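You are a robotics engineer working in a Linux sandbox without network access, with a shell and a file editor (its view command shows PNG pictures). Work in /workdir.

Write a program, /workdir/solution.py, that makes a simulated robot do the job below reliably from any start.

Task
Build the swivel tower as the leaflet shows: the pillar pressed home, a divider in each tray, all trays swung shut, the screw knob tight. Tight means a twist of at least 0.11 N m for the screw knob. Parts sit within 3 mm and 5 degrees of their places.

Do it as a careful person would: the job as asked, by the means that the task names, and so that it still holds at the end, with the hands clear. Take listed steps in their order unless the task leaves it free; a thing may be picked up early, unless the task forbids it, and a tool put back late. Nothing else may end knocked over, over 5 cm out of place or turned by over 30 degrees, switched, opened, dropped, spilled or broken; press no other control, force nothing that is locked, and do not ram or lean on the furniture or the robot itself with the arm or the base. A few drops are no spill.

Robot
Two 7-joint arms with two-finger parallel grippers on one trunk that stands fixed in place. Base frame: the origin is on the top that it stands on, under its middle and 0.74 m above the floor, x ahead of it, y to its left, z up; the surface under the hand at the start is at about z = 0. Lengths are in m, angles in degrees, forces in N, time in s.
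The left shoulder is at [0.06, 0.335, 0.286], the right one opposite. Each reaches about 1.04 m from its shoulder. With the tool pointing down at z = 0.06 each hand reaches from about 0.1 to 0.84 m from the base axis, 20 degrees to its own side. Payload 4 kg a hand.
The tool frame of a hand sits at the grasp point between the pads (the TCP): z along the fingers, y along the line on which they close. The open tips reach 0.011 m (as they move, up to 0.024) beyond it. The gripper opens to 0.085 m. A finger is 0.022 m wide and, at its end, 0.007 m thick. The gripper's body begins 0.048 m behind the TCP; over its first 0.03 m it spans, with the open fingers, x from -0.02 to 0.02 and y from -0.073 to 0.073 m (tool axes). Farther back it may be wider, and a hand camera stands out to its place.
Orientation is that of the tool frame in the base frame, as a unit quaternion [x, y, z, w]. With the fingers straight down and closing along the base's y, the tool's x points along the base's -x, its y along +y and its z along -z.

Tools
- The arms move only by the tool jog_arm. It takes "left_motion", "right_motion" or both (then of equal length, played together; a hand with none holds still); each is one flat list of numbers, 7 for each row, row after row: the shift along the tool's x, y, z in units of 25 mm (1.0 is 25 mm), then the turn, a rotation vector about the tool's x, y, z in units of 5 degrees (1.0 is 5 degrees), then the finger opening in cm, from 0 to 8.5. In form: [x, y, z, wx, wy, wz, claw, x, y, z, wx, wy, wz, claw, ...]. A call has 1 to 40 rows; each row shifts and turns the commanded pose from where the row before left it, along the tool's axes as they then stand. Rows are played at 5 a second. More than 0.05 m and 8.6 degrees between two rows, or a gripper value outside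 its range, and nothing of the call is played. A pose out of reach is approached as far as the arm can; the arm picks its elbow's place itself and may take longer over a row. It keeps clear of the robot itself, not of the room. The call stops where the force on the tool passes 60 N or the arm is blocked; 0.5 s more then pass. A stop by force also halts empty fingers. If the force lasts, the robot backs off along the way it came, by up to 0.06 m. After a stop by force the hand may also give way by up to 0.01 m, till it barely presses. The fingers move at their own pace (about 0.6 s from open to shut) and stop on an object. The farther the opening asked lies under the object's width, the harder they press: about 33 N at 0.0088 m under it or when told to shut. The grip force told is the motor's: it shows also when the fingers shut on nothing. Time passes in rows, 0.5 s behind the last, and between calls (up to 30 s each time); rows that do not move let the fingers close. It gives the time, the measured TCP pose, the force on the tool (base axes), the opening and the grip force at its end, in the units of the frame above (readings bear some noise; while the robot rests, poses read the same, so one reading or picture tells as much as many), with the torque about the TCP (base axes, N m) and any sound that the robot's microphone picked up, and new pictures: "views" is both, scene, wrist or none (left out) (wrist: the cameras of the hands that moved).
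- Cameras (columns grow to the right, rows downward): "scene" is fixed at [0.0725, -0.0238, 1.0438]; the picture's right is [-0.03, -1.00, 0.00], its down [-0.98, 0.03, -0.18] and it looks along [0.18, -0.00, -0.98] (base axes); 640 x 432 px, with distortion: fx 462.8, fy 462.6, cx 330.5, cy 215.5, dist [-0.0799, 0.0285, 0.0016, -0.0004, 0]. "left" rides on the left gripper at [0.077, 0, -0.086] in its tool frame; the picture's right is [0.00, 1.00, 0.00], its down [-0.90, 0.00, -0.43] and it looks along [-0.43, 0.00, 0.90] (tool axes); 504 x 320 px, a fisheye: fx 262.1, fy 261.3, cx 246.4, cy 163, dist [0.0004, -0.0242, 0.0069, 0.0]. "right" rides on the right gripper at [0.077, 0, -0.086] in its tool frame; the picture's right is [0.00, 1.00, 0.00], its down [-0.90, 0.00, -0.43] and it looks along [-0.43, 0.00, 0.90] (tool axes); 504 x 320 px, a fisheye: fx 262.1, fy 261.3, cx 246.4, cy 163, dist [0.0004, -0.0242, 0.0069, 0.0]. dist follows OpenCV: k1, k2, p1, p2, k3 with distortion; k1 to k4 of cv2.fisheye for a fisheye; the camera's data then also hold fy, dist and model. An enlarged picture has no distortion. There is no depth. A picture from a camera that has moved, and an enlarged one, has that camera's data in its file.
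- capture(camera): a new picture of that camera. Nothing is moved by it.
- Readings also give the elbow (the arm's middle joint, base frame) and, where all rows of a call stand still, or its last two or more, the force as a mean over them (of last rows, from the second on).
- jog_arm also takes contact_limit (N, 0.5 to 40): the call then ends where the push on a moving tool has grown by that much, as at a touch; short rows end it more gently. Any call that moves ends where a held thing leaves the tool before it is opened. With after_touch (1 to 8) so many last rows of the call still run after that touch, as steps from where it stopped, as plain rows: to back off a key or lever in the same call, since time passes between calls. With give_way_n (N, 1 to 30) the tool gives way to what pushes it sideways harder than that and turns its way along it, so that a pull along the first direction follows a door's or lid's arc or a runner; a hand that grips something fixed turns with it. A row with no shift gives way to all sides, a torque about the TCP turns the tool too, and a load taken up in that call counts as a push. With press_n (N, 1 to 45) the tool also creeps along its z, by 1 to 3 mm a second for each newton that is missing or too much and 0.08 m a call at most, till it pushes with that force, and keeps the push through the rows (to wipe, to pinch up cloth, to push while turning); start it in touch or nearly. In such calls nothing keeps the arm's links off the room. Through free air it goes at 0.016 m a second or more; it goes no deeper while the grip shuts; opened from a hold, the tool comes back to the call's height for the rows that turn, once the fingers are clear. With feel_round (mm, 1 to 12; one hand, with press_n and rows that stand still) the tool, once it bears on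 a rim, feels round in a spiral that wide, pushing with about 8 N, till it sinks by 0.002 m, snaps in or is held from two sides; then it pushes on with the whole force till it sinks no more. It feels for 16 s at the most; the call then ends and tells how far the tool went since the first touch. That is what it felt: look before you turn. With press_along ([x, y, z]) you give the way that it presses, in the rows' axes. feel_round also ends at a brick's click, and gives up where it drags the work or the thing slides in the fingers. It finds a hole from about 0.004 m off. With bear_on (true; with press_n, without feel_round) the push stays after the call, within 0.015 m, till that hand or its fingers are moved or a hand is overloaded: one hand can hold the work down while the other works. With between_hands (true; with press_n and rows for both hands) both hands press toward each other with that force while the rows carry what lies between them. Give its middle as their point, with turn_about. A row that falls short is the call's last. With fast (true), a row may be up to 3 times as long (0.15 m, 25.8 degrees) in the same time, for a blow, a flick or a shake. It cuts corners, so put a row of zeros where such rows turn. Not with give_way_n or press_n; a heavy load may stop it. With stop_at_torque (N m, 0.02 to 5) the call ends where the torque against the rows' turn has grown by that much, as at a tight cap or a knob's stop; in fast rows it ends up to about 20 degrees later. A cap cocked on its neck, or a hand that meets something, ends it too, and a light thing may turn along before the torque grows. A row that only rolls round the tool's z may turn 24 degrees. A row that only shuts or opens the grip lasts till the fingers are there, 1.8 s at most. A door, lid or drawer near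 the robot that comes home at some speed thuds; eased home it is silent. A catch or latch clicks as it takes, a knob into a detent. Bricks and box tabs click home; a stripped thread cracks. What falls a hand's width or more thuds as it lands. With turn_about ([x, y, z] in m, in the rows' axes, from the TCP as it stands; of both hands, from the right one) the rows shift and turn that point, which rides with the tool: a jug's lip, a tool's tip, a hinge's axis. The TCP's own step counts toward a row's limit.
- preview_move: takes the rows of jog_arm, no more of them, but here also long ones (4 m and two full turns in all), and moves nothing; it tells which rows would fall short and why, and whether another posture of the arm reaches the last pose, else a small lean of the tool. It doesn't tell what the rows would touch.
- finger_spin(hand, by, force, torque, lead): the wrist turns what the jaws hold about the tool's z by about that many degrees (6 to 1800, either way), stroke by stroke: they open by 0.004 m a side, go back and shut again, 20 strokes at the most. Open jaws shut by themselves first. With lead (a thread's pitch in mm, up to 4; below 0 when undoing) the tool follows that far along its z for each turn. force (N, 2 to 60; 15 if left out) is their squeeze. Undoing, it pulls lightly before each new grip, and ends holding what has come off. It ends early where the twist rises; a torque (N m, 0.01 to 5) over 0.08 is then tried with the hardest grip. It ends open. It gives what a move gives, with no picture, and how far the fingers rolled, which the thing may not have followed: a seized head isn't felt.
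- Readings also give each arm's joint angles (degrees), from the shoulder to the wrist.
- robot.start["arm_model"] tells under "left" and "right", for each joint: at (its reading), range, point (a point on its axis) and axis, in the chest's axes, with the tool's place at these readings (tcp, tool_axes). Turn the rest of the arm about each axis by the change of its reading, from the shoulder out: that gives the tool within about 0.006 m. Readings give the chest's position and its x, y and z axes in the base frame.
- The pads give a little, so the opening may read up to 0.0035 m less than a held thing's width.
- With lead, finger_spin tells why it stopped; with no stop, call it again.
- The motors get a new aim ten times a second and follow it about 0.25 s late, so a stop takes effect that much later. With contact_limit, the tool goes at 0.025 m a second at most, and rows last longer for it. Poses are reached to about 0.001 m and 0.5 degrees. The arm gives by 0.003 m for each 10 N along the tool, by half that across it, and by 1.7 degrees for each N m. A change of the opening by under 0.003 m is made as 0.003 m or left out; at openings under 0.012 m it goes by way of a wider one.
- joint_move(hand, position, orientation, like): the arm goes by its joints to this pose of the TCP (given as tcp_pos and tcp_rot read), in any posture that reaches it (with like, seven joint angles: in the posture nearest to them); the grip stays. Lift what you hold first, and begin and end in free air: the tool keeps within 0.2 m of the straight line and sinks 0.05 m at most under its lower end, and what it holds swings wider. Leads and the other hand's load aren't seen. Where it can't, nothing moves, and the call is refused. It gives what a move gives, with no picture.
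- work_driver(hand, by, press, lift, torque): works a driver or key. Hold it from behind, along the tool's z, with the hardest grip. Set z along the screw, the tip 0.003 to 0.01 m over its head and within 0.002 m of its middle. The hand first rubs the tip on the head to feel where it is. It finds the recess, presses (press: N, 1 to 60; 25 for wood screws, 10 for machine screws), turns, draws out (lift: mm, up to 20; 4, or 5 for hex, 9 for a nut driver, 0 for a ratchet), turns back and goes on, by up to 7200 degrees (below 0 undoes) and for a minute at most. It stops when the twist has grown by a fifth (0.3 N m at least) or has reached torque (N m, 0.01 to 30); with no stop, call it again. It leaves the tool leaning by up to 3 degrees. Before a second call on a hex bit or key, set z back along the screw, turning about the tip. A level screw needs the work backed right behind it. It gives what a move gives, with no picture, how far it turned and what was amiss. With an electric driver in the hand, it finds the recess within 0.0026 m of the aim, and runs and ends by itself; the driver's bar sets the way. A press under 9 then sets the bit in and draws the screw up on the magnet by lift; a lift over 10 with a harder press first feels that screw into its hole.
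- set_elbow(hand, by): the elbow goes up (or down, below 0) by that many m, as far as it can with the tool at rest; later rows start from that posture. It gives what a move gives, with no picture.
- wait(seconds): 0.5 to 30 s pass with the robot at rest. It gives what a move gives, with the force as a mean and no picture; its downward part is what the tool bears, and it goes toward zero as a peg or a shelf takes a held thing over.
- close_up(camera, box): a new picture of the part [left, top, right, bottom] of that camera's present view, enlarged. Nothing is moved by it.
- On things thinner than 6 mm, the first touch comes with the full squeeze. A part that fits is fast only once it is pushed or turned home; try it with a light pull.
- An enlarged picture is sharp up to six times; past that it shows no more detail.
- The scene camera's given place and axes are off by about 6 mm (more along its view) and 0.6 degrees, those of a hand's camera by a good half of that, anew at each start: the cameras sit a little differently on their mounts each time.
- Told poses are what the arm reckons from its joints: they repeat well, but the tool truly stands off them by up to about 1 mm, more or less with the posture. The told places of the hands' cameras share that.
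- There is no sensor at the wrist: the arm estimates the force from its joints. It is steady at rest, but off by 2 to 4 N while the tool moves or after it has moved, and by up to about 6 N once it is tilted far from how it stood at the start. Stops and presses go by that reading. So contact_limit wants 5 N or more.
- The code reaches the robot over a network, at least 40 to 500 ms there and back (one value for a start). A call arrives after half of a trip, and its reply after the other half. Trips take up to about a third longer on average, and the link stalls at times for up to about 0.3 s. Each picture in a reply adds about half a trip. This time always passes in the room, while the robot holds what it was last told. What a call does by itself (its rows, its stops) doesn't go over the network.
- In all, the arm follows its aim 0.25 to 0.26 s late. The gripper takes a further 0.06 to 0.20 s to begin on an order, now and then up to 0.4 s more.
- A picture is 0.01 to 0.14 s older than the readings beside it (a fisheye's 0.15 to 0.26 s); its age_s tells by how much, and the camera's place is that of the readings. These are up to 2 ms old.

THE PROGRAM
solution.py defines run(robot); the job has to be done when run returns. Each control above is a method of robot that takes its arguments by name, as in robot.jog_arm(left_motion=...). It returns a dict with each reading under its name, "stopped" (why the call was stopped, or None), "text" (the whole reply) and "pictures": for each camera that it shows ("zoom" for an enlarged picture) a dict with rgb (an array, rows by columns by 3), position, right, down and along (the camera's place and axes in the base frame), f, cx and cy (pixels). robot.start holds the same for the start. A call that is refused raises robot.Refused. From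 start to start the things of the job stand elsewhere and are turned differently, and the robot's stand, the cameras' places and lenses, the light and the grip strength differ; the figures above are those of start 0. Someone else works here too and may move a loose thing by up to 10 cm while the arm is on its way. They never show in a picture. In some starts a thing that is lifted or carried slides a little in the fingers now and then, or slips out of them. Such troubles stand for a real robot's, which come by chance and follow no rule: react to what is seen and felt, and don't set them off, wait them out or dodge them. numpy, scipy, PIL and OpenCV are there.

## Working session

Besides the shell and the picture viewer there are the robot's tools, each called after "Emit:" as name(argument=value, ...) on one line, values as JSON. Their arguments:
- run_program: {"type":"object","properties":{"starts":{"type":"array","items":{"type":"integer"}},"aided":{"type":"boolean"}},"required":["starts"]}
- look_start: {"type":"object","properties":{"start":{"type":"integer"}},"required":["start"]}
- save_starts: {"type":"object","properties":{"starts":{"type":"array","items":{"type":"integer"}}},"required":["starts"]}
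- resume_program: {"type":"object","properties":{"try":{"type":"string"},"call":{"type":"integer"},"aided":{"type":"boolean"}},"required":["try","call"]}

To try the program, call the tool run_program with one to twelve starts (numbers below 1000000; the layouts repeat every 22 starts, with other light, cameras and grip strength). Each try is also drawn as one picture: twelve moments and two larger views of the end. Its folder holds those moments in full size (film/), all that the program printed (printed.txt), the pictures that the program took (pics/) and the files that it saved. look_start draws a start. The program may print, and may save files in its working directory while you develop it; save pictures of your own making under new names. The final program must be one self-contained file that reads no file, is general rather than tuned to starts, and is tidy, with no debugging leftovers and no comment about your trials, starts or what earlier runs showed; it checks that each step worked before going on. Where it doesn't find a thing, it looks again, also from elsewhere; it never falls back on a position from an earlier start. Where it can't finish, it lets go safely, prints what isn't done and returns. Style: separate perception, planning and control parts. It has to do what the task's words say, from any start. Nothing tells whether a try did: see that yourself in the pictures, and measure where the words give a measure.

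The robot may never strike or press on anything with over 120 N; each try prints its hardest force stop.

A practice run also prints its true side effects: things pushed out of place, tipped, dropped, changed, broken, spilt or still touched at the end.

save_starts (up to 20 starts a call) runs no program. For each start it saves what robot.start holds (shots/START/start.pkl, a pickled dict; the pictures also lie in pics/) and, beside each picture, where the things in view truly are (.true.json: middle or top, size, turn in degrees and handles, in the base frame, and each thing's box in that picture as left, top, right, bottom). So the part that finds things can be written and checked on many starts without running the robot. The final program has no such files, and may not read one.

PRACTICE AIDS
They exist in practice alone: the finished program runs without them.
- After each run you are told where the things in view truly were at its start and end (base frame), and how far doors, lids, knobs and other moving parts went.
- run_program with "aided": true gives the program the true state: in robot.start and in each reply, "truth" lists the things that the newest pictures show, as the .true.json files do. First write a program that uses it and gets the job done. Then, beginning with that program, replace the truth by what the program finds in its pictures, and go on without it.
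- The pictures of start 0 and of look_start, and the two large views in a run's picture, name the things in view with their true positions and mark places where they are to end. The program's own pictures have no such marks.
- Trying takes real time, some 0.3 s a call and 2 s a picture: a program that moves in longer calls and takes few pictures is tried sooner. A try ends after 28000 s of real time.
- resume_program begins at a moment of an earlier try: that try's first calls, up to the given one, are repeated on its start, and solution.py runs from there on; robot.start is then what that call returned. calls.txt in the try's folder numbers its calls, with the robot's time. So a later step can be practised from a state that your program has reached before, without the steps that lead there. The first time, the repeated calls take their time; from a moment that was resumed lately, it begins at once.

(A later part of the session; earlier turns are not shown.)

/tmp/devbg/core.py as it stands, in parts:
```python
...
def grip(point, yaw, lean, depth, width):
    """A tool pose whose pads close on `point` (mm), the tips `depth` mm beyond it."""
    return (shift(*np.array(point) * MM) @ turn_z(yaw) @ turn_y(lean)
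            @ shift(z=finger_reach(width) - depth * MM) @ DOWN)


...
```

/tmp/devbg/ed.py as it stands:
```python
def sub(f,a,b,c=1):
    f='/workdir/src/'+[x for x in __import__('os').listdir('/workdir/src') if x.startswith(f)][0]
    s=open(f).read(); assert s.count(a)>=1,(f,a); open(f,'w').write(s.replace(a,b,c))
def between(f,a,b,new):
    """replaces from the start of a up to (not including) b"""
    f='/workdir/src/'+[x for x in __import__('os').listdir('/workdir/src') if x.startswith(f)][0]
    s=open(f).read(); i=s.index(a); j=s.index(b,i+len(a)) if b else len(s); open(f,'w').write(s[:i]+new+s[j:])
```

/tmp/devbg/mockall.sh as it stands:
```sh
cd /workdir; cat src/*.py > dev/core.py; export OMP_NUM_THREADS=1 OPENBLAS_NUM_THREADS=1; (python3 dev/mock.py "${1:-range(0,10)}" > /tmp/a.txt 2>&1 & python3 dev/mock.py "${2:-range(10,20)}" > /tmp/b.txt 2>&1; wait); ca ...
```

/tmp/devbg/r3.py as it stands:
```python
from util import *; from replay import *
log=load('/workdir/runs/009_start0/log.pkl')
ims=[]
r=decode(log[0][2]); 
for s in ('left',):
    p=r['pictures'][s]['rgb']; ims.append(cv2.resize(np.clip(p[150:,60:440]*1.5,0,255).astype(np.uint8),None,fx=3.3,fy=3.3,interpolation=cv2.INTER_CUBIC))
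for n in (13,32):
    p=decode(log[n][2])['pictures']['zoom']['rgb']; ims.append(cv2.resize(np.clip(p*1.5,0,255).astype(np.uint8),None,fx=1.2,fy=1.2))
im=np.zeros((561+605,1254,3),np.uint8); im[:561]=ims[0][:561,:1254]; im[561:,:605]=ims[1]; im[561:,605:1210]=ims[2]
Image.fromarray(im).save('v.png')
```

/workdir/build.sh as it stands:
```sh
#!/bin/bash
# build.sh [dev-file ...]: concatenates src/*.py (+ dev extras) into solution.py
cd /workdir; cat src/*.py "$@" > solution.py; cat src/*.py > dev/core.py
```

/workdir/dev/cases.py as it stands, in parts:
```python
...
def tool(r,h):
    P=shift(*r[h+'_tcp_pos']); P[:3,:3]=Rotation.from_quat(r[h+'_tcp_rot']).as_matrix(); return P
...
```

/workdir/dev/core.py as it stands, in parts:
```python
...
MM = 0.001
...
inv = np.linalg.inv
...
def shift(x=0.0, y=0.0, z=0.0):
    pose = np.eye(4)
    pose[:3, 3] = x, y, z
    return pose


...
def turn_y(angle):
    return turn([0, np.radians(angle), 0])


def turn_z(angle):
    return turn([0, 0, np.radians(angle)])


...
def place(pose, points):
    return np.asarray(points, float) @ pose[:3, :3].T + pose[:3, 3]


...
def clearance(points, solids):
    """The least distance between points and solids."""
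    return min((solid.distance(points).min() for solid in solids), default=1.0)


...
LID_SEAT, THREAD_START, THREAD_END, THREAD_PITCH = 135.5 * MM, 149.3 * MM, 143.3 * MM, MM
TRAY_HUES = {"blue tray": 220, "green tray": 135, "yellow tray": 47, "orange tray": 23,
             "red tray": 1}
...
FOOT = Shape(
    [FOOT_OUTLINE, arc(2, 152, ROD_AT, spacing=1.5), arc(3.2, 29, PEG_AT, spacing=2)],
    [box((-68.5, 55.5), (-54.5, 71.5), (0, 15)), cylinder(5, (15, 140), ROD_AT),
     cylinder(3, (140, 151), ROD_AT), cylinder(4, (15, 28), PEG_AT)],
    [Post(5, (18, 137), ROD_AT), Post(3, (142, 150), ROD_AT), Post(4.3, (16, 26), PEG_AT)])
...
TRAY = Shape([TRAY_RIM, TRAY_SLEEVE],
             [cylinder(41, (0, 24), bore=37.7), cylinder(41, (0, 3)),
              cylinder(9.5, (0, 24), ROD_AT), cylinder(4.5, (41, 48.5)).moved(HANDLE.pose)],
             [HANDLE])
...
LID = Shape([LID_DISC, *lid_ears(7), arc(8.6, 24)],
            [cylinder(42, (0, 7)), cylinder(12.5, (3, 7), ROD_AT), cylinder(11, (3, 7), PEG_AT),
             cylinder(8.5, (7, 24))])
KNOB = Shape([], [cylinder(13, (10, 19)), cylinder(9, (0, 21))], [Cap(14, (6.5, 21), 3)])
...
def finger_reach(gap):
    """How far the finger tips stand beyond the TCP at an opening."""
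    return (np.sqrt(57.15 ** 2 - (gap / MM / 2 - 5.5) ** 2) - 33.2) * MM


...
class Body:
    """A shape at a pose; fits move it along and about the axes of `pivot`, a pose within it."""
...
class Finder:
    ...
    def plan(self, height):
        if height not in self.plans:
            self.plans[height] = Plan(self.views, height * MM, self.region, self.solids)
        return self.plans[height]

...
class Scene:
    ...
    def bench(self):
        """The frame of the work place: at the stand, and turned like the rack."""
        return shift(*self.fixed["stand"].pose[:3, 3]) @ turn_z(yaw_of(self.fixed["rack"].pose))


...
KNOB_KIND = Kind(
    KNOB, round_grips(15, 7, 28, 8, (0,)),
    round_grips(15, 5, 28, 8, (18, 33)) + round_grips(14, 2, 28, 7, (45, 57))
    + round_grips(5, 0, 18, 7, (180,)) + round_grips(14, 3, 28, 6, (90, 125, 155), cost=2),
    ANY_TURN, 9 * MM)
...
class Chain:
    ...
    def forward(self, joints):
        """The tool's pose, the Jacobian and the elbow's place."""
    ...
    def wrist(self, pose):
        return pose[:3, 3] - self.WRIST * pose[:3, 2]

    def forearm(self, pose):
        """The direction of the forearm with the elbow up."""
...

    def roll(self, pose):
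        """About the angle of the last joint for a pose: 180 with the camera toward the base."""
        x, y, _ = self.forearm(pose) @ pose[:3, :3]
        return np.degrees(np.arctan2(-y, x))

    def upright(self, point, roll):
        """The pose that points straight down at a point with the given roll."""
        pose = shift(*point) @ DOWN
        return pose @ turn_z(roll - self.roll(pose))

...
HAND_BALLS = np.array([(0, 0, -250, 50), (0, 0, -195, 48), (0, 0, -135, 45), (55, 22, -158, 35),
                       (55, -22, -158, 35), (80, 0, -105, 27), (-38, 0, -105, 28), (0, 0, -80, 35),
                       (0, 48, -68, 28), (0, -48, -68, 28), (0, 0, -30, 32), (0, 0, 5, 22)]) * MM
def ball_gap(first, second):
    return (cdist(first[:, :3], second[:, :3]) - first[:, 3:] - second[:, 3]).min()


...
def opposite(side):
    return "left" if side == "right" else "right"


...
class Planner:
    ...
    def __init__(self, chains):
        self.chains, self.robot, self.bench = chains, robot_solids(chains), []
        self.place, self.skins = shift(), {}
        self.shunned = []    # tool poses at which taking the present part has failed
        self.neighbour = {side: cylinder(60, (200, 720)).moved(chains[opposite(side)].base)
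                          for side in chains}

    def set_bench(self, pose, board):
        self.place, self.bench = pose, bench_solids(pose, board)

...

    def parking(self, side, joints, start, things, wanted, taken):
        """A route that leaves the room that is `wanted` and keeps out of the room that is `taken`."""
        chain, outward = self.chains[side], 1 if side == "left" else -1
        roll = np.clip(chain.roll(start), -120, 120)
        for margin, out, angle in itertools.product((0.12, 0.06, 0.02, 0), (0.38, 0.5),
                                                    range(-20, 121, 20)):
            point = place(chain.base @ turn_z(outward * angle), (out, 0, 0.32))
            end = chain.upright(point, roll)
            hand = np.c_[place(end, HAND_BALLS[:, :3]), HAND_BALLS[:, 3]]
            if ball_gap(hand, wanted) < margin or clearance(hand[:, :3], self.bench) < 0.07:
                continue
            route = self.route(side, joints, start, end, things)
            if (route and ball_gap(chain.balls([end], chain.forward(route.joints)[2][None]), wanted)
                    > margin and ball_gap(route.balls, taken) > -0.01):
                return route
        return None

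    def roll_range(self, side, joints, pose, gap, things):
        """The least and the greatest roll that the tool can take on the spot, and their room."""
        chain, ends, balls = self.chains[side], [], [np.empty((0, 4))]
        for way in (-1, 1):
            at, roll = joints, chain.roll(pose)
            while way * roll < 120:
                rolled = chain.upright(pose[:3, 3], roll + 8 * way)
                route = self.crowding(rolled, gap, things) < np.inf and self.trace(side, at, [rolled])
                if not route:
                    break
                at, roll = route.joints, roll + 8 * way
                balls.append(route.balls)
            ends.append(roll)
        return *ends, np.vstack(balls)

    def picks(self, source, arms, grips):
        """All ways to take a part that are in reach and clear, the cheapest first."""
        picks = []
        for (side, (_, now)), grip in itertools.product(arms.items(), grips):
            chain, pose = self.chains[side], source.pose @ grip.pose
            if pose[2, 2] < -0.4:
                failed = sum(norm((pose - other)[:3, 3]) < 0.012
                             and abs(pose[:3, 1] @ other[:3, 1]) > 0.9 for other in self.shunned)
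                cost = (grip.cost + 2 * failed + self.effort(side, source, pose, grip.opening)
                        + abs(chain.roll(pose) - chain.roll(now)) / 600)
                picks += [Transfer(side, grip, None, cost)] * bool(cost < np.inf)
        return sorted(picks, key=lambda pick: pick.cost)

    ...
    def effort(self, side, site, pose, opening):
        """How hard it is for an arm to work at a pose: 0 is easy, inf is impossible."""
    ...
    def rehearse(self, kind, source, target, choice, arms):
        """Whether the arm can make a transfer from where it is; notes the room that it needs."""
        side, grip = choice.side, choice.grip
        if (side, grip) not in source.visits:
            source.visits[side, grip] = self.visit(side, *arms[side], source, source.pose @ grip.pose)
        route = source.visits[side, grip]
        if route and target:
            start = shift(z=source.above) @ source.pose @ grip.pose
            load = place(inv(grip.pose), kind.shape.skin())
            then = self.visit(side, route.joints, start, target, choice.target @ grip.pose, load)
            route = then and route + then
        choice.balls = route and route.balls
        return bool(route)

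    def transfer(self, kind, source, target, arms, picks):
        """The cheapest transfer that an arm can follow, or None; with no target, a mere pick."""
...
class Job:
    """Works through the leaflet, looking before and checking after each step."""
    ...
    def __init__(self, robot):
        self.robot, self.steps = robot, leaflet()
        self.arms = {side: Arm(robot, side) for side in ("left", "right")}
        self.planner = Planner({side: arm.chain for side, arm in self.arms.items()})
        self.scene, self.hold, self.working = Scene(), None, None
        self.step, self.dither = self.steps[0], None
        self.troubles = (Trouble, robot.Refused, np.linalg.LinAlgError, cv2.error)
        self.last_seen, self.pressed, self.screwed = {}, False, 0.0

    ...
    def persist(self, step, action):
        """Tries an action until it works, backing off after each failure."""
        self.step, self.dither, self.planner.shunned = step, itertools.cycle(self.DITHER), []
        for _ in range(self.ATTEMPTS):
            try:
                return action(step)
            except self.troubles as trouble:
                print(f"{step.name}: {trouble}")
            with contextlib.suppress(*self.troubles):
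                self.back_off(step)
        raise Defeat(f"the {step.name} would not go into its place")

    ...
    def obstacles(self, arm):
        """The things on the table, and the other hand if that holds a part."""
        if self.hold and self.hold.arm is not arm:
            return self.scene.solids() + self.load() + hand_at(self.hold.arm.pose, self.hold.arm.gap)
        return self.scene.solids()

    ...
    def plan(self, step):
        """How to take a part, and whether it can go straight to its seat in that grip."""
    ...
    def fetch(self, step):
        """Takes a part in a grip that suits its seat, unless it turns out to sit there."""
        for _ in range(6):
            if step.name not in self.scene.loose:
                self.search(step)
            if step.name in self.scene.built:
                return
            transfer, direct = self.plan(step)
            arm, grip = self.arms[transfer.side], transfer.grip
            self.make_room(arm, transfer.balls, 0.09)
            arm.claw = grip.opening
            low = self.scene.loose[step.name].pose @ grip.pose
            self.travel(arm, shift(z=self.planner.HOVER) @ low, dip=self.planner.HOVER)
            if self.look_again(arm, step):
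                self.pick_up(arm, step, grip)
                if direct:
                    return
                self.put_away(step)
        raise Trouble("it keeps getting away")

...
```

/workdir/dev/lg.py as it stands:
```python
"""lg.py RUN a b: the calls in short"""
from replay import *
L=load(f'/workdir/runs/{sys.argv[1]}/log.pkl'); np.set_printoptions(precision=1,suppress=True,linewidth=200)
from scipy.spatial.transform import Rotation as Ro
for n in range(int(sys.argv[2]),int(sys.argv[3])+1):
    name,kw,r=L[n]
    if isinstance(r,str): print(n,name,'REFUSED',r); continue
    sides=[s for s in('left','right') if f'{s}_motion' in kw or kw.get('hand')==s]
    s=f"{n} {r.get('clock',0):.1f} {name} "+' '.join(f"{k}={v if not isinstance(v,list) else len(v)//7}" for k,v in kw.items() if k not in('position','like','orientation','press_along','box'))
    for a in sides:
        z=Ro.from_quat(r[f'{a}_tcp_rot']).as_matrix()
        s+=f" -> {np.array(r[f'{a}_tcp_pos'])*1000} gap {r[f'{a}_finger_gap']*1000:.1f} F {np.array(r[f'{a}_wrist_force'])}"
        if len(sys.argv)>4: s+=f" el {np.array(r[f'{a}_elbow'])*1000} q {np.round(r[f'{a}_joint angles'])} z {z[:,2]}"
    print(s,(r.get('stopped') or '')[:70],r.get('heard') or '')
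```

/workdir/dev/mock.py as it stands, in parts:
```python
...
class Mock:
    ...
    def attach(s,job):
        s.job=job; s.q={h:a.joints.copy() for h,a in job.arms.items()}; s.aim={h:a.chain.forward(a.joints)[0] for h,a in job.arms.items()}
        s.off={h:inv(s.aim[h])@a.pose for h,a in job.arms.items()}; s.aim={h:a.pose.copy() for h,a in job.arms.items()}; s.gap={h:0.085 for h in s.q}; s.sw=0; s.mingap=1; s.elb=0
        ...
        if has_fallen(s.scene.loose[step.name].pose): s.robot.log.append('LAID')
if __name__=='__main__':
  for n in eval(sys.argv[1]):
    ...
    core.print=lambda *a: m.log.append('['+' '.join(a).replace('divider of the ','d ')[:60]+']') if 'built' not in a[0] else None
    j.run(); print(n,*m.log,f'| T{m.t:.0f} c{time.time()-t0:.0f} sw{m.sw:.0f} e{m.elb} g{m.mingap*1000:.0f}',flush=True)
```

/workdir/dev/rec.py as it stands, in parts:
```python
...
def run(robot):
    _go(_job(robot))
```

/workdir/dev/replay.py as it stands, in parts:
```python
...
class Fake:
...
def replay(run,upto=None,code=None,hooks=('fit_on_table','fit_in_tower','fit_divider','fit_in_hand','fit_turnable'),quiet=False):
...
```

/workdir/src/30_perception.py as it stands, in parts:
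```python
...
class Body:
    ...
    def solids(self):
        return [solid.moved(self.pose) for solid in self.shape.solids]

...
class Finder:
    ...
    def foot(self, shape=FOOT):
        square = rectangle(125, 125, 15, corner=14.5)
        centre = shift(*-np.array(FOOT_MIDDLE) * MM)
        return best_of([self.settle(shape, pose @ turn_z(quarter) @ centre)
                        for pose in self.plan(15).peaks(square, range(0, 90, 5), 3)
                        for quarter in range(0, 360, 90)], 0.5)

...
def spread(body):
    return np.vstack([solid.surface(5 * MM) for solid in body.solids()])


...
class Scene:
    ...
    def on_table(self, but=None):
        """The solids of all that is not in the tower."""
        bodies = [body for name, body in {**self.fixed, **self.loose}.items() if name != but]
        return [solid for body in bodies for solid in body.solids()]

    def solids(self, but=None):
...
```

```bash
cd /workdir/dev; cat > e1.py <<'E'
from ed import *
between('40','    def parking(self, side','    def roll_range','''    def berths(self, side, start):
        """Poses at which an idle hand can wait, each with the room that its arm then takes."""
        chain, outward = self.chains[side], 1 if side == "left" else -1
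        roll = np.clip(chain.roll(start), -120, 120)
        for out, angle in itertools.product((0.38, 0.5, 0.28), range(-20, 121, 20)):
            pose = chain.upright(place(chain.base @ turn_z(outward * angle), (out, 0, 0.32)), roll)
            if clearance(place(pose, HAND_BALLS[:, :3]), self.bench) > 0.07:
                yield pose, chain.balls([pose], chain.elbow(pose)[None])

    def can_yield(self, side, joints, pose, wanted):
        """Whether an idle arm is, or could be put, out of the room that is wanted."""
        chain = self.chains[side]
        now = chain.balls([pose], chain.forward(joints)[2][None])
        return any(ball_gap(balls, wanted) > 0.015
                   for _, balls in itertools.chain([(pose, now)], self.berths(side, pose)))

    def parking(self, side, joints, start, things, wanted, taken):
        """A route out of the room that is `wanted`, which avoids the room that is `taken`."""
        chain = self.chains[side]
        berths = [(ball_gap(balls, wanted), pose) for pose, balls in self.berths(side, start)]
        route_to = functools.cache(lambda k: self.route(side, joints, start, berths[k][1], things))
        for margin, k in itertools.product((0.12, 0.06, 0.02, 0), range(len(berths))):
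            gap, end = berths[k]
            route = gap > margin - 0.03 and route_to(k)
            there = route and chain.balls([end], chain.forward(route.joints)[2][None])
            if route and ball_gap(there, wanted) > margin and ball_gap(route.balls, taken) > -0.01:
                return route
        return None

''')
sub('40','''    def roll(self, pose):
        """About''','''    def elbow(self, pose):
        return self.wrist(pose) - self.fore * self.forearm(pose)

    def roll(self, pose):
        """About''')
sub('40','''        choice.balls = route and route.balls
        return bool(route)''','''        choice.balls, other = route and route.balls, opposite(side)
        return bool(route) and self.can_yield(other, *arms[other], route.balls)''')
sub('40','''        self.shunned = []    # tool poses at which taking the present part has failed
''','''        self.shunned = []    # tool poses at which taking the present part has failed
        self.blamed = []     # the arm that was to carry it, for each try that failed
''')
sub('40','''                cost = (grip.cost + 2 * failed + self.effort(side, source, pose, grip.opening)
                        + abs(chain.roll(pose) - chain.roll(now)) / 600)''','''                cost = (grip.cost + 2 * failed + max(self.blamed.count(side) - 1, 0)
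                        + self.effort(side, source, pose, grip.opening)
                        + abs(chain.roll(pose) - chain.roll(now)) / 600)''')
sub('60','''        self.step, self.dither, self.planner.shunned = step, itertools.cycle(self.DITHER), []
''','''        self.step, self.dither = step, itertools.cycle(self.DITHER)
        self.planner.shunned, self.planner.blamed = [], []
''')
sub('60','''                print(f"{step.name}: {trouble}")
''','''                print(f"{step.name}: {trouble}")
                self.planner.blamed.append(self.chosen)
''')
sub('60','''        self.step, self.dither = self.steps[0], None
''','''        self.step, self.dither, self.chosen = self.steps[0], None, None
''')
sub('60','''            arm, grip = self.arms[transfer.side], transfer.grip
''','''            arm, grip, self.chosen = self.arms[transfer.side], transfer.grip, transfer.side
''')
E
PYTHONPATH=. python3 e1.py; cat ../src/*.py > core.py;  cat > t32.py <<'E'
from replay import *
m0,job,robot,ev=replay('029_start54',85,hooks=(),quiet=True)
import core as m, time
J=m.Job(Fake(robot.log)); 
for s,a in J.arms.items():
    b=job.arms[s]; a.joints,a.pose,a.aim,a.elbow,a.gap=b.joints,b.pose,b.aim,b.elbow,b.gap
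names={getattr(m0,k):getattr(m,k) for k in ('TRAY','DIVIDER','PILLAR','LID','KNOB','FOOT','STAND','RACK')}
cv=lambda d:{k:m.Body(names[b.shape],b.pose) for k,b in d.items()}
sc=job.scene; J.scene.foot,J.scene.fixed,J.scene.loose,J.scene.built=sc.foot,cv(sc.fixed),cv(sc.loose),cv(sc.built)
J.planner.set_bench(J.scene.bench(),None)
step=[s for s in J.steps if s.name=='green tray'][0]
for k in range(4):
    t0=time.time(); t,d=J.plan(step); other=J.arms[m.opposite(t.side)]; arm=J.arms[t.side]
    r=J.planner.parking(other.side,other.joints,other.aim,J.obstacles(other),t.balls,arm.balls())
    print(t.side,d,t.cost,r and (r.legs[-1][0][-1][:3,3],m.ball_gap(r.balls[-12:],t.balls)),time.time()-t0); J.planner.blamed.append(t.side)
E
OMP_NUM_THREADS=1 python3 t32.py; bash mockall.sh
```

```text
right True 2.6081295100464197 (array([0.32334593, 0.42564164, 0.32      ]), np.float64(0.062272313458197046)) 3.8342950344085693
right True 2.6081295100464197 (array([0.32334593, 0.42564164, 0.32      ]), np.float64(0.062272313458197046)) 3.032888174057007
left True 2.7293749582385756 (array([ 0.4170512 , -0.46009165,  0.32      ]), np.float64(0.17192984299561048)) 1.2622547149658203
left True 2.7293749582385756 (array([ 0.4170512 , -0.46009165,  0.32      ]), np.float64(0.17192984299561048)) 1.336106300354004
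0 piR0 blL0 dL1 grL2 dL1 yeL0 dL1 orL1 dR1 reR0 dR0 liR0 knR1 | T330 c29 sw78 e2 g124
1 piR0 blL1> blL0 dL1 grR1 dL1 yeL0 dL1 orL1 dR1 reR0 dR0 liR0 knL0 | T388 c41 sw119 e4 g63
2 piR0 blL1 dL1 grR1 dL1 yeL0 dL1 orR0 dR1 reR0 dR0 liR0 knR0 | T357 c11 sw76 e3 g87
3 piL0 blL1 dL2 grR0 dL2 yeL0 dL1 orR0 dR1 reL0 dR0 liL0 knR1> knR0 | T389 c16 sw118 e3 g64
4 piL0 blL3 dL2 grR2 dL2 yeL1 dL3 orL1 dR1 reR0 dR0 liL0 knL0 | T346 c12 sw138 e1 g61
5 piL0 blL1 dL1 grR1 dL1 yeL0 dL1 orR0 dR1 reR0 dR0 liR0 knR0 | T339 c12 sw69 e3 g62
6 piL0 blR0 dR2 grL4 dR2 yeR0 dR2 orL3> orL0 dL1 reL0 dR0 liL0 knR2> knL0 | T409 c35 sw85 e3 g29
7 piL0 blL1 dL3 grR1 dL3 yeL0 dR3 orR0 dR1 reL0 dR0 liR0 knL0 | T374 c10 sw118 e4 g69
8 piL0 blL2 dL1 grR1 dL1 yeR1 dL1 orR0 dR1 reL0 dR0 liL0 knR2> knR0 | T381 c14 sw72 e2 g75
9 piR1 blR3 dR4 grR1 dR4 yeR2 dR3 orL1 dR1 reR0 dR0 liR0 knR1> knL0 | T407 c16 sw72 e5 g19
10 piL0 blL1> blL1 dL1 grR2 dL1 yeL0 dL2 orR0 dR1 reR0 dR0 liR0 knL3 | T363 c36 sw119 e1 g28
11 piR0 blR1 dR6 grL1> grR1 dR6 yeR0 dR6 orL3 dR1 reL1 dL1 liL1 knR0 | T381 c28 sw115 e3 g22
12 piL0 blL2 dL1 grR1 dL1 yeL0 dL1 orR0 dR1 reR0 dR0 liL0 knL0 | T362 c12 sw90 e3 g79
13 piL0 blL3 dL3 grL1 dL3 yeL3 dL3 orL0 dL1 reL0 dL0 liL1 knL0 | T334 c9 sw80 e3 g104
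14 piL0 blL1 dR3 grR0 dR3 yeL0 dR3 orR0 dR1 reL0 dR0 liL0 knL1> knL0 | T389 c23 sw77 e5 g79
15 piR0 blR1 dR2 grL2 dR2 yeR0 dR2 orR2 dR1 reL0 dR0 liR0 knR1 | T340 c13 sw103 e1 g49
16 piR0 blL2 dR5 grL1 dR4 yeR2 dR3 orL0 dR1 reR1 dR0 liL0 knR1 | T397 c13 sw137 e3 g72
17 piL0 blR1 dR2 grL2 dR2 yeR0 dR2 orL2 dL1 reL0 dL0 liL0 knR1 | T311 c10 sw57 e0 g96
18 piR0 blL4 dL2 grR2 dL2 yeL0 dL2 orR0 dR1 reR0 dR0 liL0 knR1 | T359 c13 sw90 e2 g65
19 piL0 blR0 dR2 grL3 dR2 yeR0 dR2 orR1 dR1 reL0 dR0 liL0 knR1 | T331 c9 sw74 e1 g26
```

```bash
cd /workdir/dev; export OMP_NUM_THREADS=1; (timeout 500 python3 tr.py 029_start49 165 60 > /tmp/a.txt 2>&1; timeout 500 python3 tr.py 029_start50 70 9 >> /tmp/a.txt 2>&1;  timeout 500 python3 tr.py 029_start52 125 60 >> /tmp/a.txt 2>&1) & (timeout 500 python3 tr.py 029_start55 240 150 > /tmp/b.txt 2>&1; timeout 500 python3 tr.py 029_start47 110 40 >> /tmp/b.txt 2>&1); wait; cut -c1-260 /tmp/a.txt; echo; cut -c1-200 /tmp/b.txt
```

```text
[72] note divider of the blue tray (287,20,17) y81 t0 built True
[72] plan green tray right direct True cost 0.9 lean 0
[75] look_again True (215,324,1) y-7 t0
[86] green tray: its sleeve caught on the rod
[102] note green tray (289,22,39) y-97 t1 built True
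[102] plan divider of the green tray left direct True cost 1.2 lean 30
[105] look_again True (479,-160,8) y-0 t0
[122] note divider of the green tray (288,20,42) y82 t0 built True
[122] plan yellow tray left direct True cost 0.1 lean 0
[124] look_again True (327,-184,1) y-142 t0
[127] yellow tray: the fingers closed to 0.0 mm
[131] plan yellow tray left direct True cost 0.1 lean 0
[134] look_again False (343,-117,0) y-142 t0
[134] plan yellow tray left direct True cost 0.1 lean 0
[136] look_again True (343,-117,-0) y-143 t0
[154] note yellow tray (288,21,63) y-97 t0 built True
[154] plan divider of the yellow tray left direct True cost 1.2 lean 30
[156] look_again True (479,-187,8) y-0 t0
end
[9] survey ['(301,246,0) y-92 t0', 'stand (475,170,0) y0 t0', 'rack (480,15,0) y-0 t0', 'pillar (475,170,4) y0 t0', 'he blue tray (480,67,8) y-0 t0', 'e green tray (480,41,8) y-0 t0', ' yellow tray (480,15,8) y-0 t0', ' orange tray (479,-11,8) y-0 t0', 'the re
[9] plan pillar left direct True cost 0.0 lean 0
[15] look_again True (476,169,5) y0 t0
[31] note pillar (304,294,16) y13 t0 built True
[31] plan blue tray right direct True cost 0.4 lean 0
[34] look_again True (187,95,0) y32 t0
[37] blue tray: the fingers closed to 0.0 mm
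[41] plan blue tray right direct True cost 0.5 lean 0
[44] look_again False (188,177,0) y-162 t0
[44] plan blue tray right direct True cost 2.1 lean 0
[48] look_again False (188,177,0) y29 t0
[48] plan blue tray right direct True cost 0.3 lean 0
[51] look_again True (188,178,0) y29 t0
[69] note blue tray (301,247,15) y-92 t0 built True
[69] plan divider of the blue tray right direct True cost 1.9 lean 17
end
[70] note divider of the blue tray (193,-117,17) y-176 t0 built True
[70] plan green tray left direct True cost 2.4 lean 24
[72] look_again True (154,227,0) y-82 t0
[83] green tray: its sleeve caught on the rod
[99] note green tray (194,-116,40) y5 t0 built True
[99] plan divider of the green tray left direct True cost 1.4 lean 24
[101] look_again True (480,-259,8) y0 t0
[118] note divider of the green tray (192,-116,41) y-175 t0 built True
[118] plan yellow tray left direct True cost 1.0 lean 0
[120] look_again True (368,-322,1) y-10 t0
end

[150] look_again True (479,16,8) y-0 t0
[167] note divider of the yellow tray (220,263,65) y-15 t0 built True
[167] plan orange tray left direct True cost 2.9 lean 24
[170] look_again True (204,412,0) y-83 t0
[183] orange tray: it stuck on the rod
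[191] set_down (265,91,0) y180 t0
[191] orange tray: its place is out of reach with this grip
[195] plan orange tray right direct True cost 0.4 lean 0
[198] look_again True (262,93,1) y-180 t0
[216] note orange tray (218,263,87) y166 t0 built True
[216] plan divider of the orange tray right direct True cost 1.4 lean 6
[219] look_again True (479,-10,8) y-0 t0
[237] note divider of the orange tray (221,262,89) y165 t0 built True
[237] plan red tray left direct True cost 1.3 lean 12
[240] look_again True (397,420,1) y70 t0
end
[55] note blue tray (272,-50,16) y74 t1 built True
[55] plan divider of the blue tray left direct True cost 1.7 lean 24
[58] look_again True (480,-233,8) y-0 t0
[76] divider of the blue tray: it met something above its place
[85] divider of the blue tray: it met something above its place
[93] set_down (357,151,0) y135 t0
[93] plan divider of the blue tray right direct True cost 1.0 lean 24
[96] look_again True (355,152,0) y134 t0
end
```

```bash
cd /workdir/dev; python3 lg.py 029_start47 60 86 | cut -c1-170; echo; python3 lg.py 029_start49 78 99 | cut -c1-170; echo; python3 lg.py 029_start52 77 96 | cut -c1-170; echo; python3 lg.py 029_start55 174 188 | cut -c1-170
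```

```text
60 135.8 jog_arm left_motion=5 contact_limit=7 -> [ 464.  -232.1   43.9] gap 13.9 F [-0.3  0.7  1.1]  
61 137.2 jog_arm left_motion=1 -> [ 463.8 -232.5   44.2] gap 3.1 F [-0.1  0.2  1.4]  
62 138.8 jog_arm left_motion=4 contact_limit=7 -> [ 463.9 -232.2   60.3] gap 3.1 F [-0.4  0.6 -1.5]  
63 140.2 jog_arm left_motion=3 -> [ 464.2 -232.5   90.2] gap 3.1 F [-1.4  0.1 -1. ]  
64 147.7 jog_arm left_motion=33 -> [314.9 -44.9 213.1] gap 3.1 F [-2.6  0.5  0.1]  
65 0.0 capture camera=left  
66 150.3 jog_arm left_motion=5 -> [277.4 -32.9  84.6] gap 3.1 F [-2.1 -0.2  0.2]  
67 0.0 close_up camera=left  
68 152.8 jog_arm left_motion=2 -> [277.3 -32.6  82.2] gap 3.1 F [-2.2  0.   1.4]  
69 154.0 jog_arm left_motion=2 -> [277.8 -33.1  82.1] gap 3.1 F [-2.  -0.1  1.4]  
70 157.0 jog_arm left_motion=13 contact_limit=7 -> [276.8 -32.3  67.2] gap 3.1 F [-2.6  0.   2.8] stopped in row 11 (left hand): the force on the tool changed by as muc 
71 158.4 jog_arm left_motion=6 contact_limit=7 -> [277.4 -31.9  66.8] gap 3.1 F [-2.3  1.6  0.4] stopped in row 3 (left hand): the force on the tool changed by as much 
72 160.3 jog_arm left_motion=9 contact_limit=7 -> [276.  -33.5  67.2] gap 3.1 F [-1.2  1.4  0.4] stopped in row 5 (left hand): the force on the tool changed by as much 
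73 162.3 jog_arm left_motion=9 contact_limit=7 -> [278.4 -33.   67.7] gap 3.1 F [-2.2  0.5  2.4] stopped in row 6 (left hand): the force on the tool changed by as much 
74 164.4 jog_arm left_motion=9 contact_limit=7 -> [275.8 -32.1  66.9] gap 3.1 F [-1.7  0.   2.1] stopped in row 6 (left hand): the force on the tool changed by as much 
75 166.5 jog_arm left_motion=9 contact_limit=7 -> [277.4 -33.3  65.5] gap 3.1 F [-1.2 -0.1  0.7] stopped in row 7 (left hand): the force on the tool changed by as much 
76 168.6 jog_arm left_motion=9 contact_limit=7 -> [277.2 -33.3  66.1] gap 3.1 F [-1.   0.7  1. ] stopped in row 6 (left hand): the force on the tool changed by as much 
77 169.8 jog_arm left_motion=2 -> [277.3 -33.3  66.3] gap 3.1 F [-0.9  0.8  1. ]  
78 171.8 jog_arm left_motion=6 contact_limit=7 -> [276.6 -32.6  96.7] gap 3.1 F [-0.4  0.4  0.2]  
79 174.0 jog_arm left_motion=7 -> [277.7 -32.8 212.6] gap 3.1 F [-2.   0.3 -0.4]  
80 175.3 jog_arm left_motion=2 -> [315.7 -43.6 212.3] gap 3.1 F [-2.2  0.2  0.1]  
81 0.0 capture camera=left  
82 177.8 jog_arm left_motion=5 -> [276.5 -30.   85.1] gap 3.1 F [-1.6 -1.6  0.6]  
83 0.0 close_up camera=left  
84 180.3 jog_arm left_motion=2 -> [277.3 -29.6  84.1] gap 3.1 F [-1.7  0.1  0.9]  
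85 183.0 jog_arm left_motion=13 contact_limit=7 -> [276.8 -29.   73.5] gap 3.1 F [-2.9  2.2  0.7] stopped in row 9 (left hand): the force on the tool changed by as much 
86 184.3 jog_arm left_motion=2 -> [277.4 -28.4  73.9] gap 3.1 F [-2.8  1.7  0.6]  

78 156.0 jog_arm right_motion=1 -> [237.6 292.   35.3] gap 4.4 F [-0.5 -0.4  0.5]  
79 157.5 jog_arm right_motion=4 contact_limit=7 -> [237.3 291.7  50.8] gap 4.4 F [ 0.5 -0.7 -1.3]  
80 158.7 jog_arm right_motion=3 -> [237.6 291.7  80.6] gap 4.4 F [ 0.3  0.2 -0.3]  
81 162.1 jog_arm right_motion=13 -> [217.   58.8 209.9] gap 4.4 F [ 0.1  0.  -1. ]  
82 0.0 capture camera=right  
83 164.4 jog_arm right_motion=5 -> [255.9   0.5 195.5] gap 4.4 F [ 0.  -0.5  0.5]  
84 0.0 close_up camera=right  
85 166.3 jog_arm right_motion=2 -> [258.3  -5.4 189.9] gap 4.4 F [-0.5 -0.7 -0.6]  
86 168.7 jog_arm right_motion=10 contact_limit=7 -> [258.6  -5.9 172.4] gap 4.4 F [-0.5 -0.8 -0.2] stopped in row 9 (right hand): the force on the tool changed by as muc 
87 169.8 jog_arm right_motion=2 -> [258.4  -5.7 172.5] gap 4.4 F [ 0.5 -1.1 -0.2]  
88 171.6 jog_arm right_motion=6 contact_limit=7 -> [258.   -5.7 202.7] gap 4.4 F [ 0.6 -0.8 -1.8]  
89 172.7 jog_arm right_motion=2 -> [258.   -5.9 210.9] gap 4.4 F [ 0.3 -0.2 -0.4]  
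90 174.1 jog_arm right_motion=3 -> [215.4  58.8 210.6] gap 4.4 F [-0.8 -0.4 -0.8]  
91 0.0 capture camera=right  
92 176.2 jog_arm right_motion=5 -> [257.5  -0.6 196.4] gap 4.4 F [-0.1 -0.4 -0.5]  
93 0.0 close_up camera=right  
94 178.3 jog_arm right_motion=2 -> [259.1  -7.7 190.5] gap 4.4 F [ 0.6  0.5 -0.5]  
95 180.9 jog_arm right_motion=10 contact_limit=7 -> [259.4  -7.6 161.3] gap 4.4 F [1.4 0.2 0.5]  
96 0.0 close_up camera=right  
97 185.9 jog_arm right_motion=18 contact_limit=7 -> [258.7  -7.6  74.7] gap 4.4 F [1.1 0.4 0.9]  
98 187.6 jog_arm right_motion=5 contact_limit=7 -> [257.4   0.3  74.7] gap 4.4 F [ 0.9 -1.6  0.4]  
99 189.1 jog_arm right_motion=1 -> [257.2  -0.   75.5] gap 14.0 F [ 0.9 -0.6  0. ]  

77 144.5 jog_arm left_motion=3 -> [126.2 198.2  79.1] gap 4.8 F [ 0.2 -0.6 -0.6]  
78 148.2 jog_arm left_motion=15 -> [ 221.5 -146.8  209.2] gap 4.8 F [-1.6 -0.6 -0.2]  
79 0.0 capture camera=left  
80 149.9 jog_arm left_motion=4 -> [ 220.8 -147.4  194.4] gap 4.8 F [-0.7 -2.3  1.2]  
81 0.0 close_up camera=left  
82 151.7 jog_arm left_motion=2 -> [ 225.4 -141.7  188.9] gap 4.8 F [-1.7 -1.6  0.2]  
83 154.3 jog_arm left_motion=10 contact_limit=7 -> [ 227.  -142.3  167. ] gap 5.2 F [ 0.1 -2.4  2.8] stopped in row 10 (left hand): the force on the tool changed by as mu
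84 155.3 jog_arm left_motion=2 -> [ 225.5 -141.7  165.7] gap 4.8 F [ 0.1 -1.1  1. ]  
85 157.0 jog_arm left_motion=6 contact_limit=7 -> [ 225.4 -141.5  196.5] gap 4.8 F [-0.2 -2.6 -1.2]  
86 158.0 jog_arm left_motion=2 -> [ 225.5 -141.3  209.9] gap 4.8 F [-1.  -2.  -2.2]  
87 159.0 jog_arm left_motion=2 -> [ 218.  -144.4  208.6] gap 4.8 F [ 0.  -2.3 -1.2]  
88 0.0 capture camera=left  
89 160.8 jog_arm left_motion=4 -> [ 220.3 -141.9  192.6] gap 4.8 F [-0.9 -2.4  0.9]  
90 0.0 close_up camera=left  
91 162.6 jog_arm left_motion=2 -> [ 226.  -138.4  187.3] gap 4.8 F [-0.7 -2.3  0.7]  
92 165.3 jog_arm left_motion=10 contact_limit=7 -> [ 226.2 -139.2  157.9] gap 4.8 F [ 0.8 -1.9  0.5]  
93 0.0 close_up camera=left  
94 170.1 jog_arm left_motion=18 contact_limit=7 -> [ 225.8 -139.3   72.7] gap 4.8 F [-0.7 -1.3  3.3]  
95 171.6 jog_arm left_motion=5 contact_limit=7 -> [ 220.7 -143.1   72.2] gap 4.8 F [ 2.1 -1.6  2.5]  
96 173.1 jog_arm left_motion=1 -> [ 219.1 -142.6   71.8] gap 14.0 F [-1.1 -1.1 -0.3]  

174 323.4 jog_arm left_motion=4 contact_limit=7 -> [240.9 396.8  48.9] gap 4.8 F [2.4 0.3 0.7]  
175 324.7 jog_arm left_motion=3 -> [240.7 396.9  78.1] gap 4.8 F [ 2.6 -0.1  1.4]  
176 328.5 jog_arm left_motion=15 -> [192.1 233.6 208.6] gap 4.8 F [ 2.7 -0.4  1.5]  
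177 0.0 capture camera=left  
178 330.5 jog_arm left_motion=4 -> [194.4 233.9 194.1] gap 4.8 F [ 3.3 -2.1  1. ]  
179 0.0 close_up camera=left  
180 332.4 jog_arm left_motion=2 -> [193.3 233.1 188.5] gap 4.8 F [ 1.7 -0.5  1.7]  
181 335.1 jog_arm left_motion=10 contact_limit=7 -> [193.5 233.2 158.3] gap 4.8 F [ 2.3 -2.2  1.7]  
182 0.0 close_up camera=left  
183 338.2 jog_arm left_motion=8 contact_limit=7 -> [192.8 233.3 129.1] gap 4.8 F [ 1.7 -1.5  1.2] stopped in row 8 (left hand): the force on the tool changed by as much 
184 339.3 jog_arm left_motion=2 -> [194.1 233.1 129.6] gap 4.8 F [ 0.4 -3.   2. ]  
185 341.2 jog_arm left_motion=6 contact_limit=7 -> [194.  233.1 159.4] gap 4.8 F [ 2.4 -0.9  1. ]  
186 342.7 jog_arm left_motion=4 -> [193.5 233.  209. ] gap 4.8 F [ 3.3 -1.5  0.7]  
187 0.0 close_up camera=left  
188 356.9 jog_arm left_motion=8 -> [246.5  58.   61.5] gap 4.8 F [ 3.2 -0.7 -0.1]  
```

```bash
cd /workdir/dev; OMP_NUM_THREADS=1 python3 r3.py 029_start47 "[55,65,67,81,83,104]"; python3 lg.py 029_start47 96 112 | cut -c1-150
```

```text
55 foot [272.  -50.1   0.1] 73.4 {'blue t': (np.float64(0.5), [0.4, 0.0, 15.0])} None
65 foot [272.3 -49.4  -0.4] 73.3 {'blue t': (np.float64(0.8), [0.9, -0.5, 15.0])} [ 0.  0. -0.  0.  0. -0.]
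67 foot [272.4 -49.3  -0.1] 73.2 {'blue t': (np.float64(1.1), [1.1, -0.3, 15.0])} [ 0.3 -0.1 -0.   0.   0.5  0. ]
81 foot [272.3 -49.2  -0.3] 73.1 {'blue t': (np.float64(3.4), [3.0, -0.3, 15.0])} [ 0.3 -0.1 -0.   0.   0.5  0. ]
83 foot [272.4 -49.1  -0.3] 73.2 {'blue t': (np.float64(3.4), [3.3, -1.0, 15.0])} [ 1.2 -0.7 -3.1  0.   2.   0. ]
96 0.0 close_up camera=right  
97 213.0 jog_arm right_motion=2 -> [366.1 139.9  57.3] gap 13.6 F [-1.6 -2.4 -0.6]  
98 214.9 jog_arm right_motion=5 contact_limit=7 -> [366.6 140.3  35.6] gap 13.6 F [-1.7 -0.9  0.8]  
99 216.1 jog_arm right_motion=1 -> [366.5 140.2  35.7] gap 3.1 F [-1.6 -0.8  0.8]  
100 217.7 jog_arm right_motion=4 contact_limit=7 -> [367.  141.1  51.7] gap 3.1 F [-1.1 -1.7 -0.8]  
101 219.1 jog_arm right_motion=3 -> [366.8 141.   81.3] gap 3.1 F [-2.4 -0.8 -1.3]  
102 223.4 jog_arm right_motion=17 -> [317.6 -39.9 213.2] gap 3.1 F [ 1.7  2.1 -0.6]  
103 0.0 capture camera=right  
104 226.0 jog_arm right_motion=5 -> [276.6 -31.5  86.1] gap 3.1 F [1.1 2.  0. ]  
105 0.0 close_up camera=right  
106 228.5 jog_arm right_motion=2 -> [277.8 -32.3  83.3] gap 3.1 F [ 0.3  2.3 -0.3]  
107 231.6 jog_arm right_motion=13 contact_limit=7 -> [278.6 -31.   67.5] gap 3.1 F [0.8 1.4 2.2] stopped in row 11 (right hand): the force on the tool
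108 233.0 jog_arm right_motion=5 contact_limit=7 -> [278.2 -31.1  67.3] gap 3.1 F [0.6 1.1 2.3] stopped in row 3 (right hand): the force on the tool c
109 235.7 jog_arm right_motion=9 contact_limit=7 -> [276.  -32.3  55.3] gap 3.1 F [0.5 2.4 0.8]  
110 0.0 close_up camera=right  
111 238.7 jog_arm right_motion=6 contact_limit=7 -> [275.7 -37.6  55.3] gap 3.1 F [1.3 2.2 0.7]  
112 240.6 jog_arm right_motion=1 -> [275.9 -37.6  55.1] gap 11.9 F [1.7 2.2 0.9]  
```

View /workdir/dev/v.png

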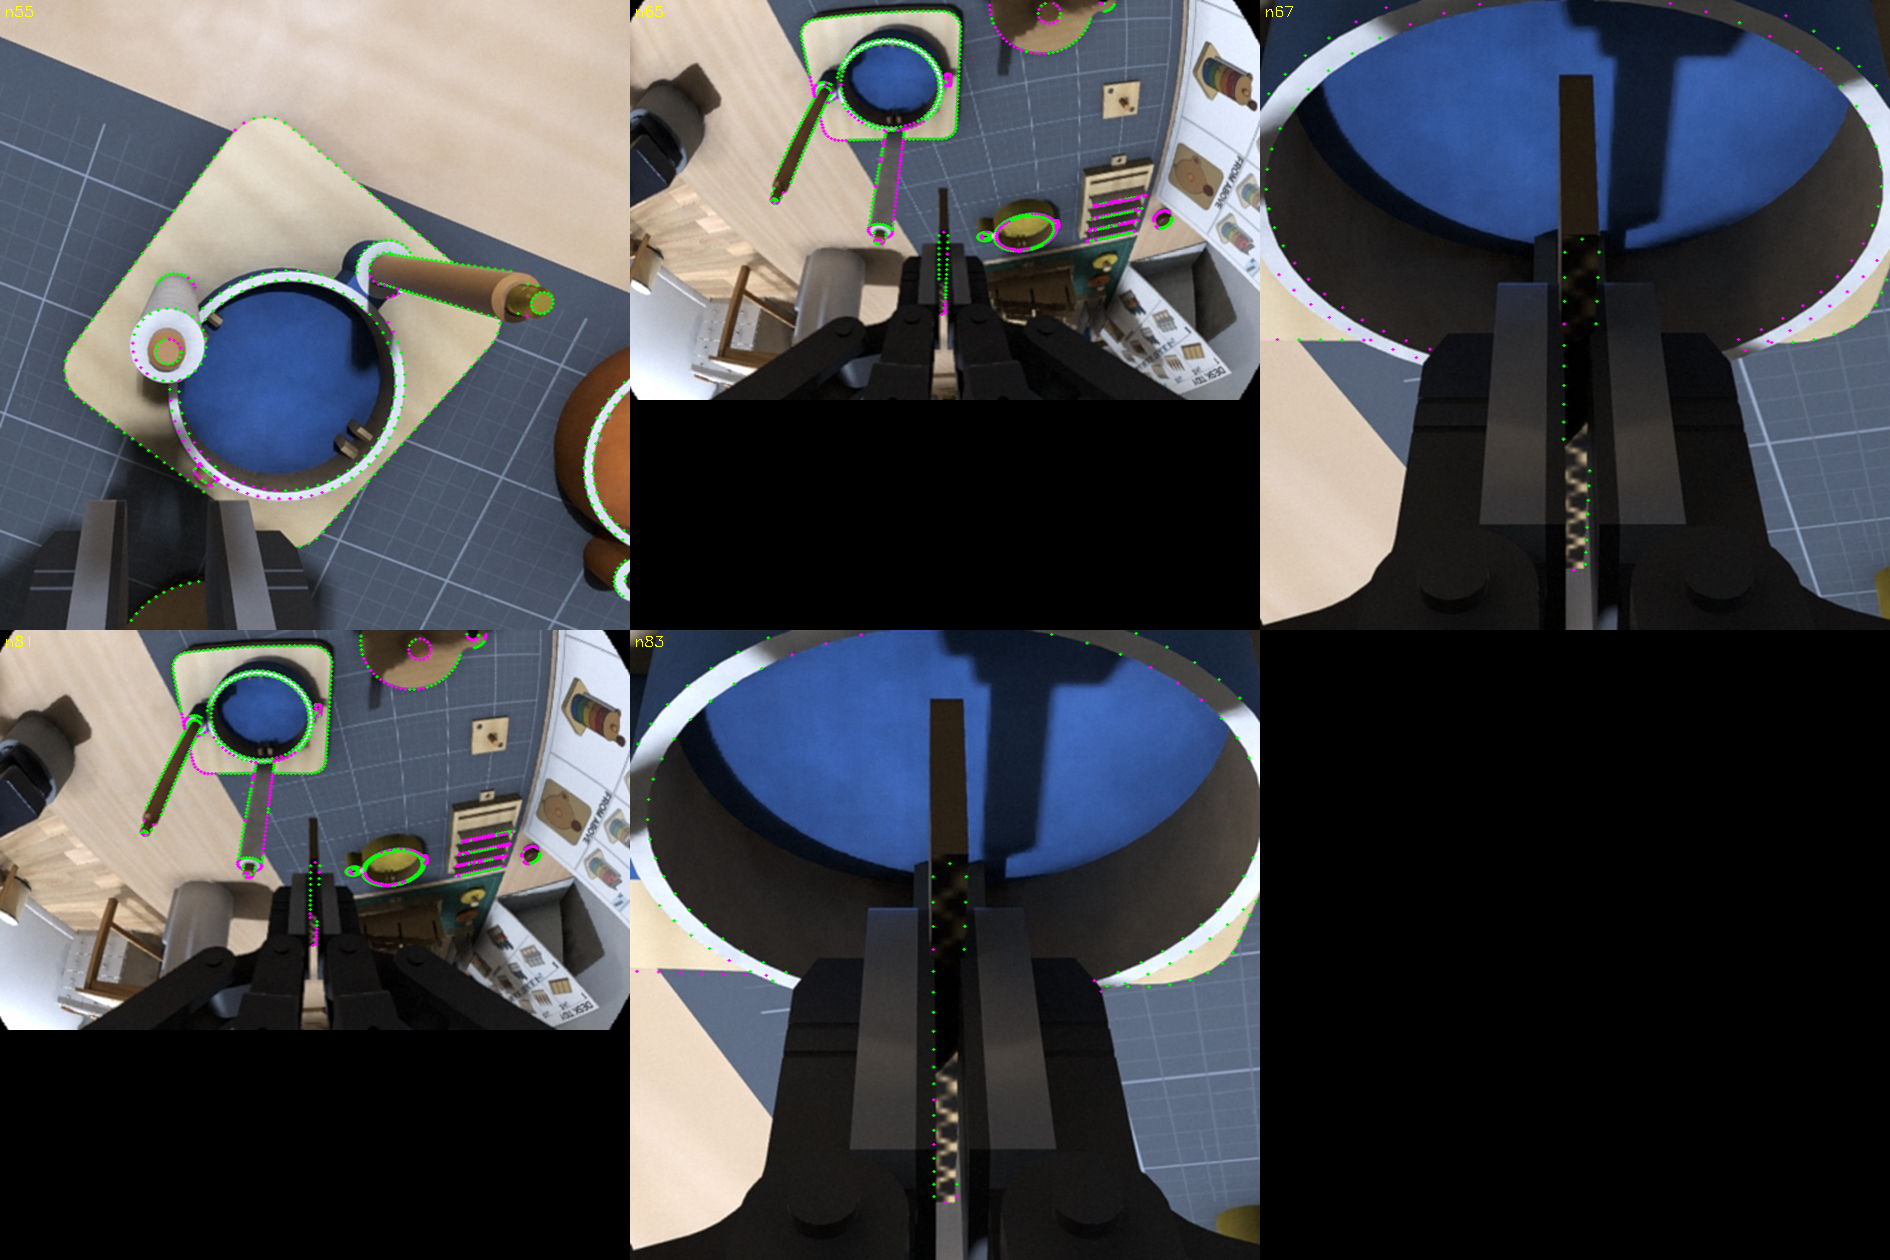

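```bash
cd /workdir/dev; cat > fuzz.py <<'E'
"""fuzz.py seeds: mock runs with shifted things and slid grips"""
import mock; from mock import *
class FJob(MJob):
    def survey(s):
        super().survey(); r=s.rng; sc=s.scene
        for k,b in sc.loose.items():
            if b.shape in (TRAY,LID,KNOB): b.pose=shift(*r.normal(0,0.004,2))@b.pose@turn_z(r.normal(0,3))
        sc.foot=shift(*r.normal(0,0.004,2))@sc.foot@turn_z(r.normal(0,3))
        s.victim=r.choice([*TRAY_HUES,'lid','knob','knob','foot'])
    def look_again(s,arm,step):
        r=s.rng; sc=s.scene
        if step.name==s.victim or (s.victim=='foot' and step.name=='pillar'):
            v=s.victim; s.victim=None
            for _ in range(50):
                a=r.uniform(0,7); d=shift(*r.uniform(0.03,0.1)*np.array([np.cos(a),np.sin(a)]))
                b=Body(FOOT,d@sc.foot) if v=='foot' else Body(sc.loose[v].shape,d@sc.loose[v].pose@turn_z(r.normal(0,10)))
                others=(sc.on_table() if v=='foot' else sc.solids(v))+s.planner.bench+s.planner.robot
                if clearance(spread(b),others)>0.012:
                    s.robot.log.append(f'MOVE{v[:2]}{(b.pose[:2,3]*100).round().tolist()}')
                    if v=='foot': sc.foot=b.pose; return True
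                    sc.loose[v]=b; return False
        return True
    def align(s,step):
        h=s.hold; r=s.rng
        if r.random()<0.15 and step.kind is not KNOB_KIND:
            piv=shift(z=finger_reach(h.grip.width)-5*MM)
            h.tool=h.tool@piv@shift(r.normal(0,1.5*MM),0,r.uniform(-3,0)*MM)@turn_y(r.normal(0,4))@inv(piv); s.robot.log.append('~')
        return super().align(step)
if __name__=='__main__':
  for seed in eval(sys.argv[1]):
    n=seed%20; m=Mock(n); j=FJob(m); j.n=n; j.m=None; j.rng=np.random.default_rng(seed); m.attach(j); t0=time.time()
    core.print=lambda *a: m.log.append('['+' '.join(a).replace('divider of the ','d ')[:70]+']') if 'built' not in a[0] else None
    j.run(); print(seed,n,*m.log,f'| T{m.t:.0f} c{time.time()-t0:.0f} sw{m.sw:.0f} e{m.elb} g{m.mingap*1000:.0f}',flush=True)
E
cd /workdir; ./build.sh dev/rec.py; cp -r src dev/src_base4; cd dev; export OMP_NUM_THREADS=1 OPENBLAS_NUM_THREADS=1; nohup nice -n 19 python3 fuzz.py "range(1000,1100)" > /tmp/fuzz1.txt 2>&1 &
sleep 60; cat /tmp/fuzz1.txt
```

```text
1000 0 piL0 blL0 dL1 grR1 dL1 yeL0 ~ dL1 ~ orR0 MOVEor[33.0, 10.0] orR0 ~ dR1 reL0 dR0 liR0 knR1 | T347 c11 sw52 e2 g63
1001 1 piR0 blL2 dL1 ~ grR1 dL1 yeL0 ~ dL1 orR0 dR1 reR0 dR0 liR0 MOVEli[45.0, 2.0] liR0 knL0 | T384 c13 sw119 e5 g61
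1002 2 piR0 blL1 ~ dL1 grR1 dL1 yeL0 dL1 orR0 MOVEor[27.0, 23.0] orR0 dR1 reR0 dR0 liR0 knR0 | T357 c11 sw76 e3 g86
1003 3 piL0 blL1 dL2 ~ grR0 dL2 yeL0 MOVEye[30.0, -36.0] yeL1 dL1 orR0 dR1 reL0 dR0 liL0 knR1 | T374 c10 sw118 e3 g74
1004 4 piL0 blL3 dL2 grR3 dL2 ~ yeL1 dL3 orR1 ~ dR1 reR0 dR0 liL0 knL0 MOVEkn[28.0, -26.0] knL0 | T365 c11 sw138 e3 g62
```

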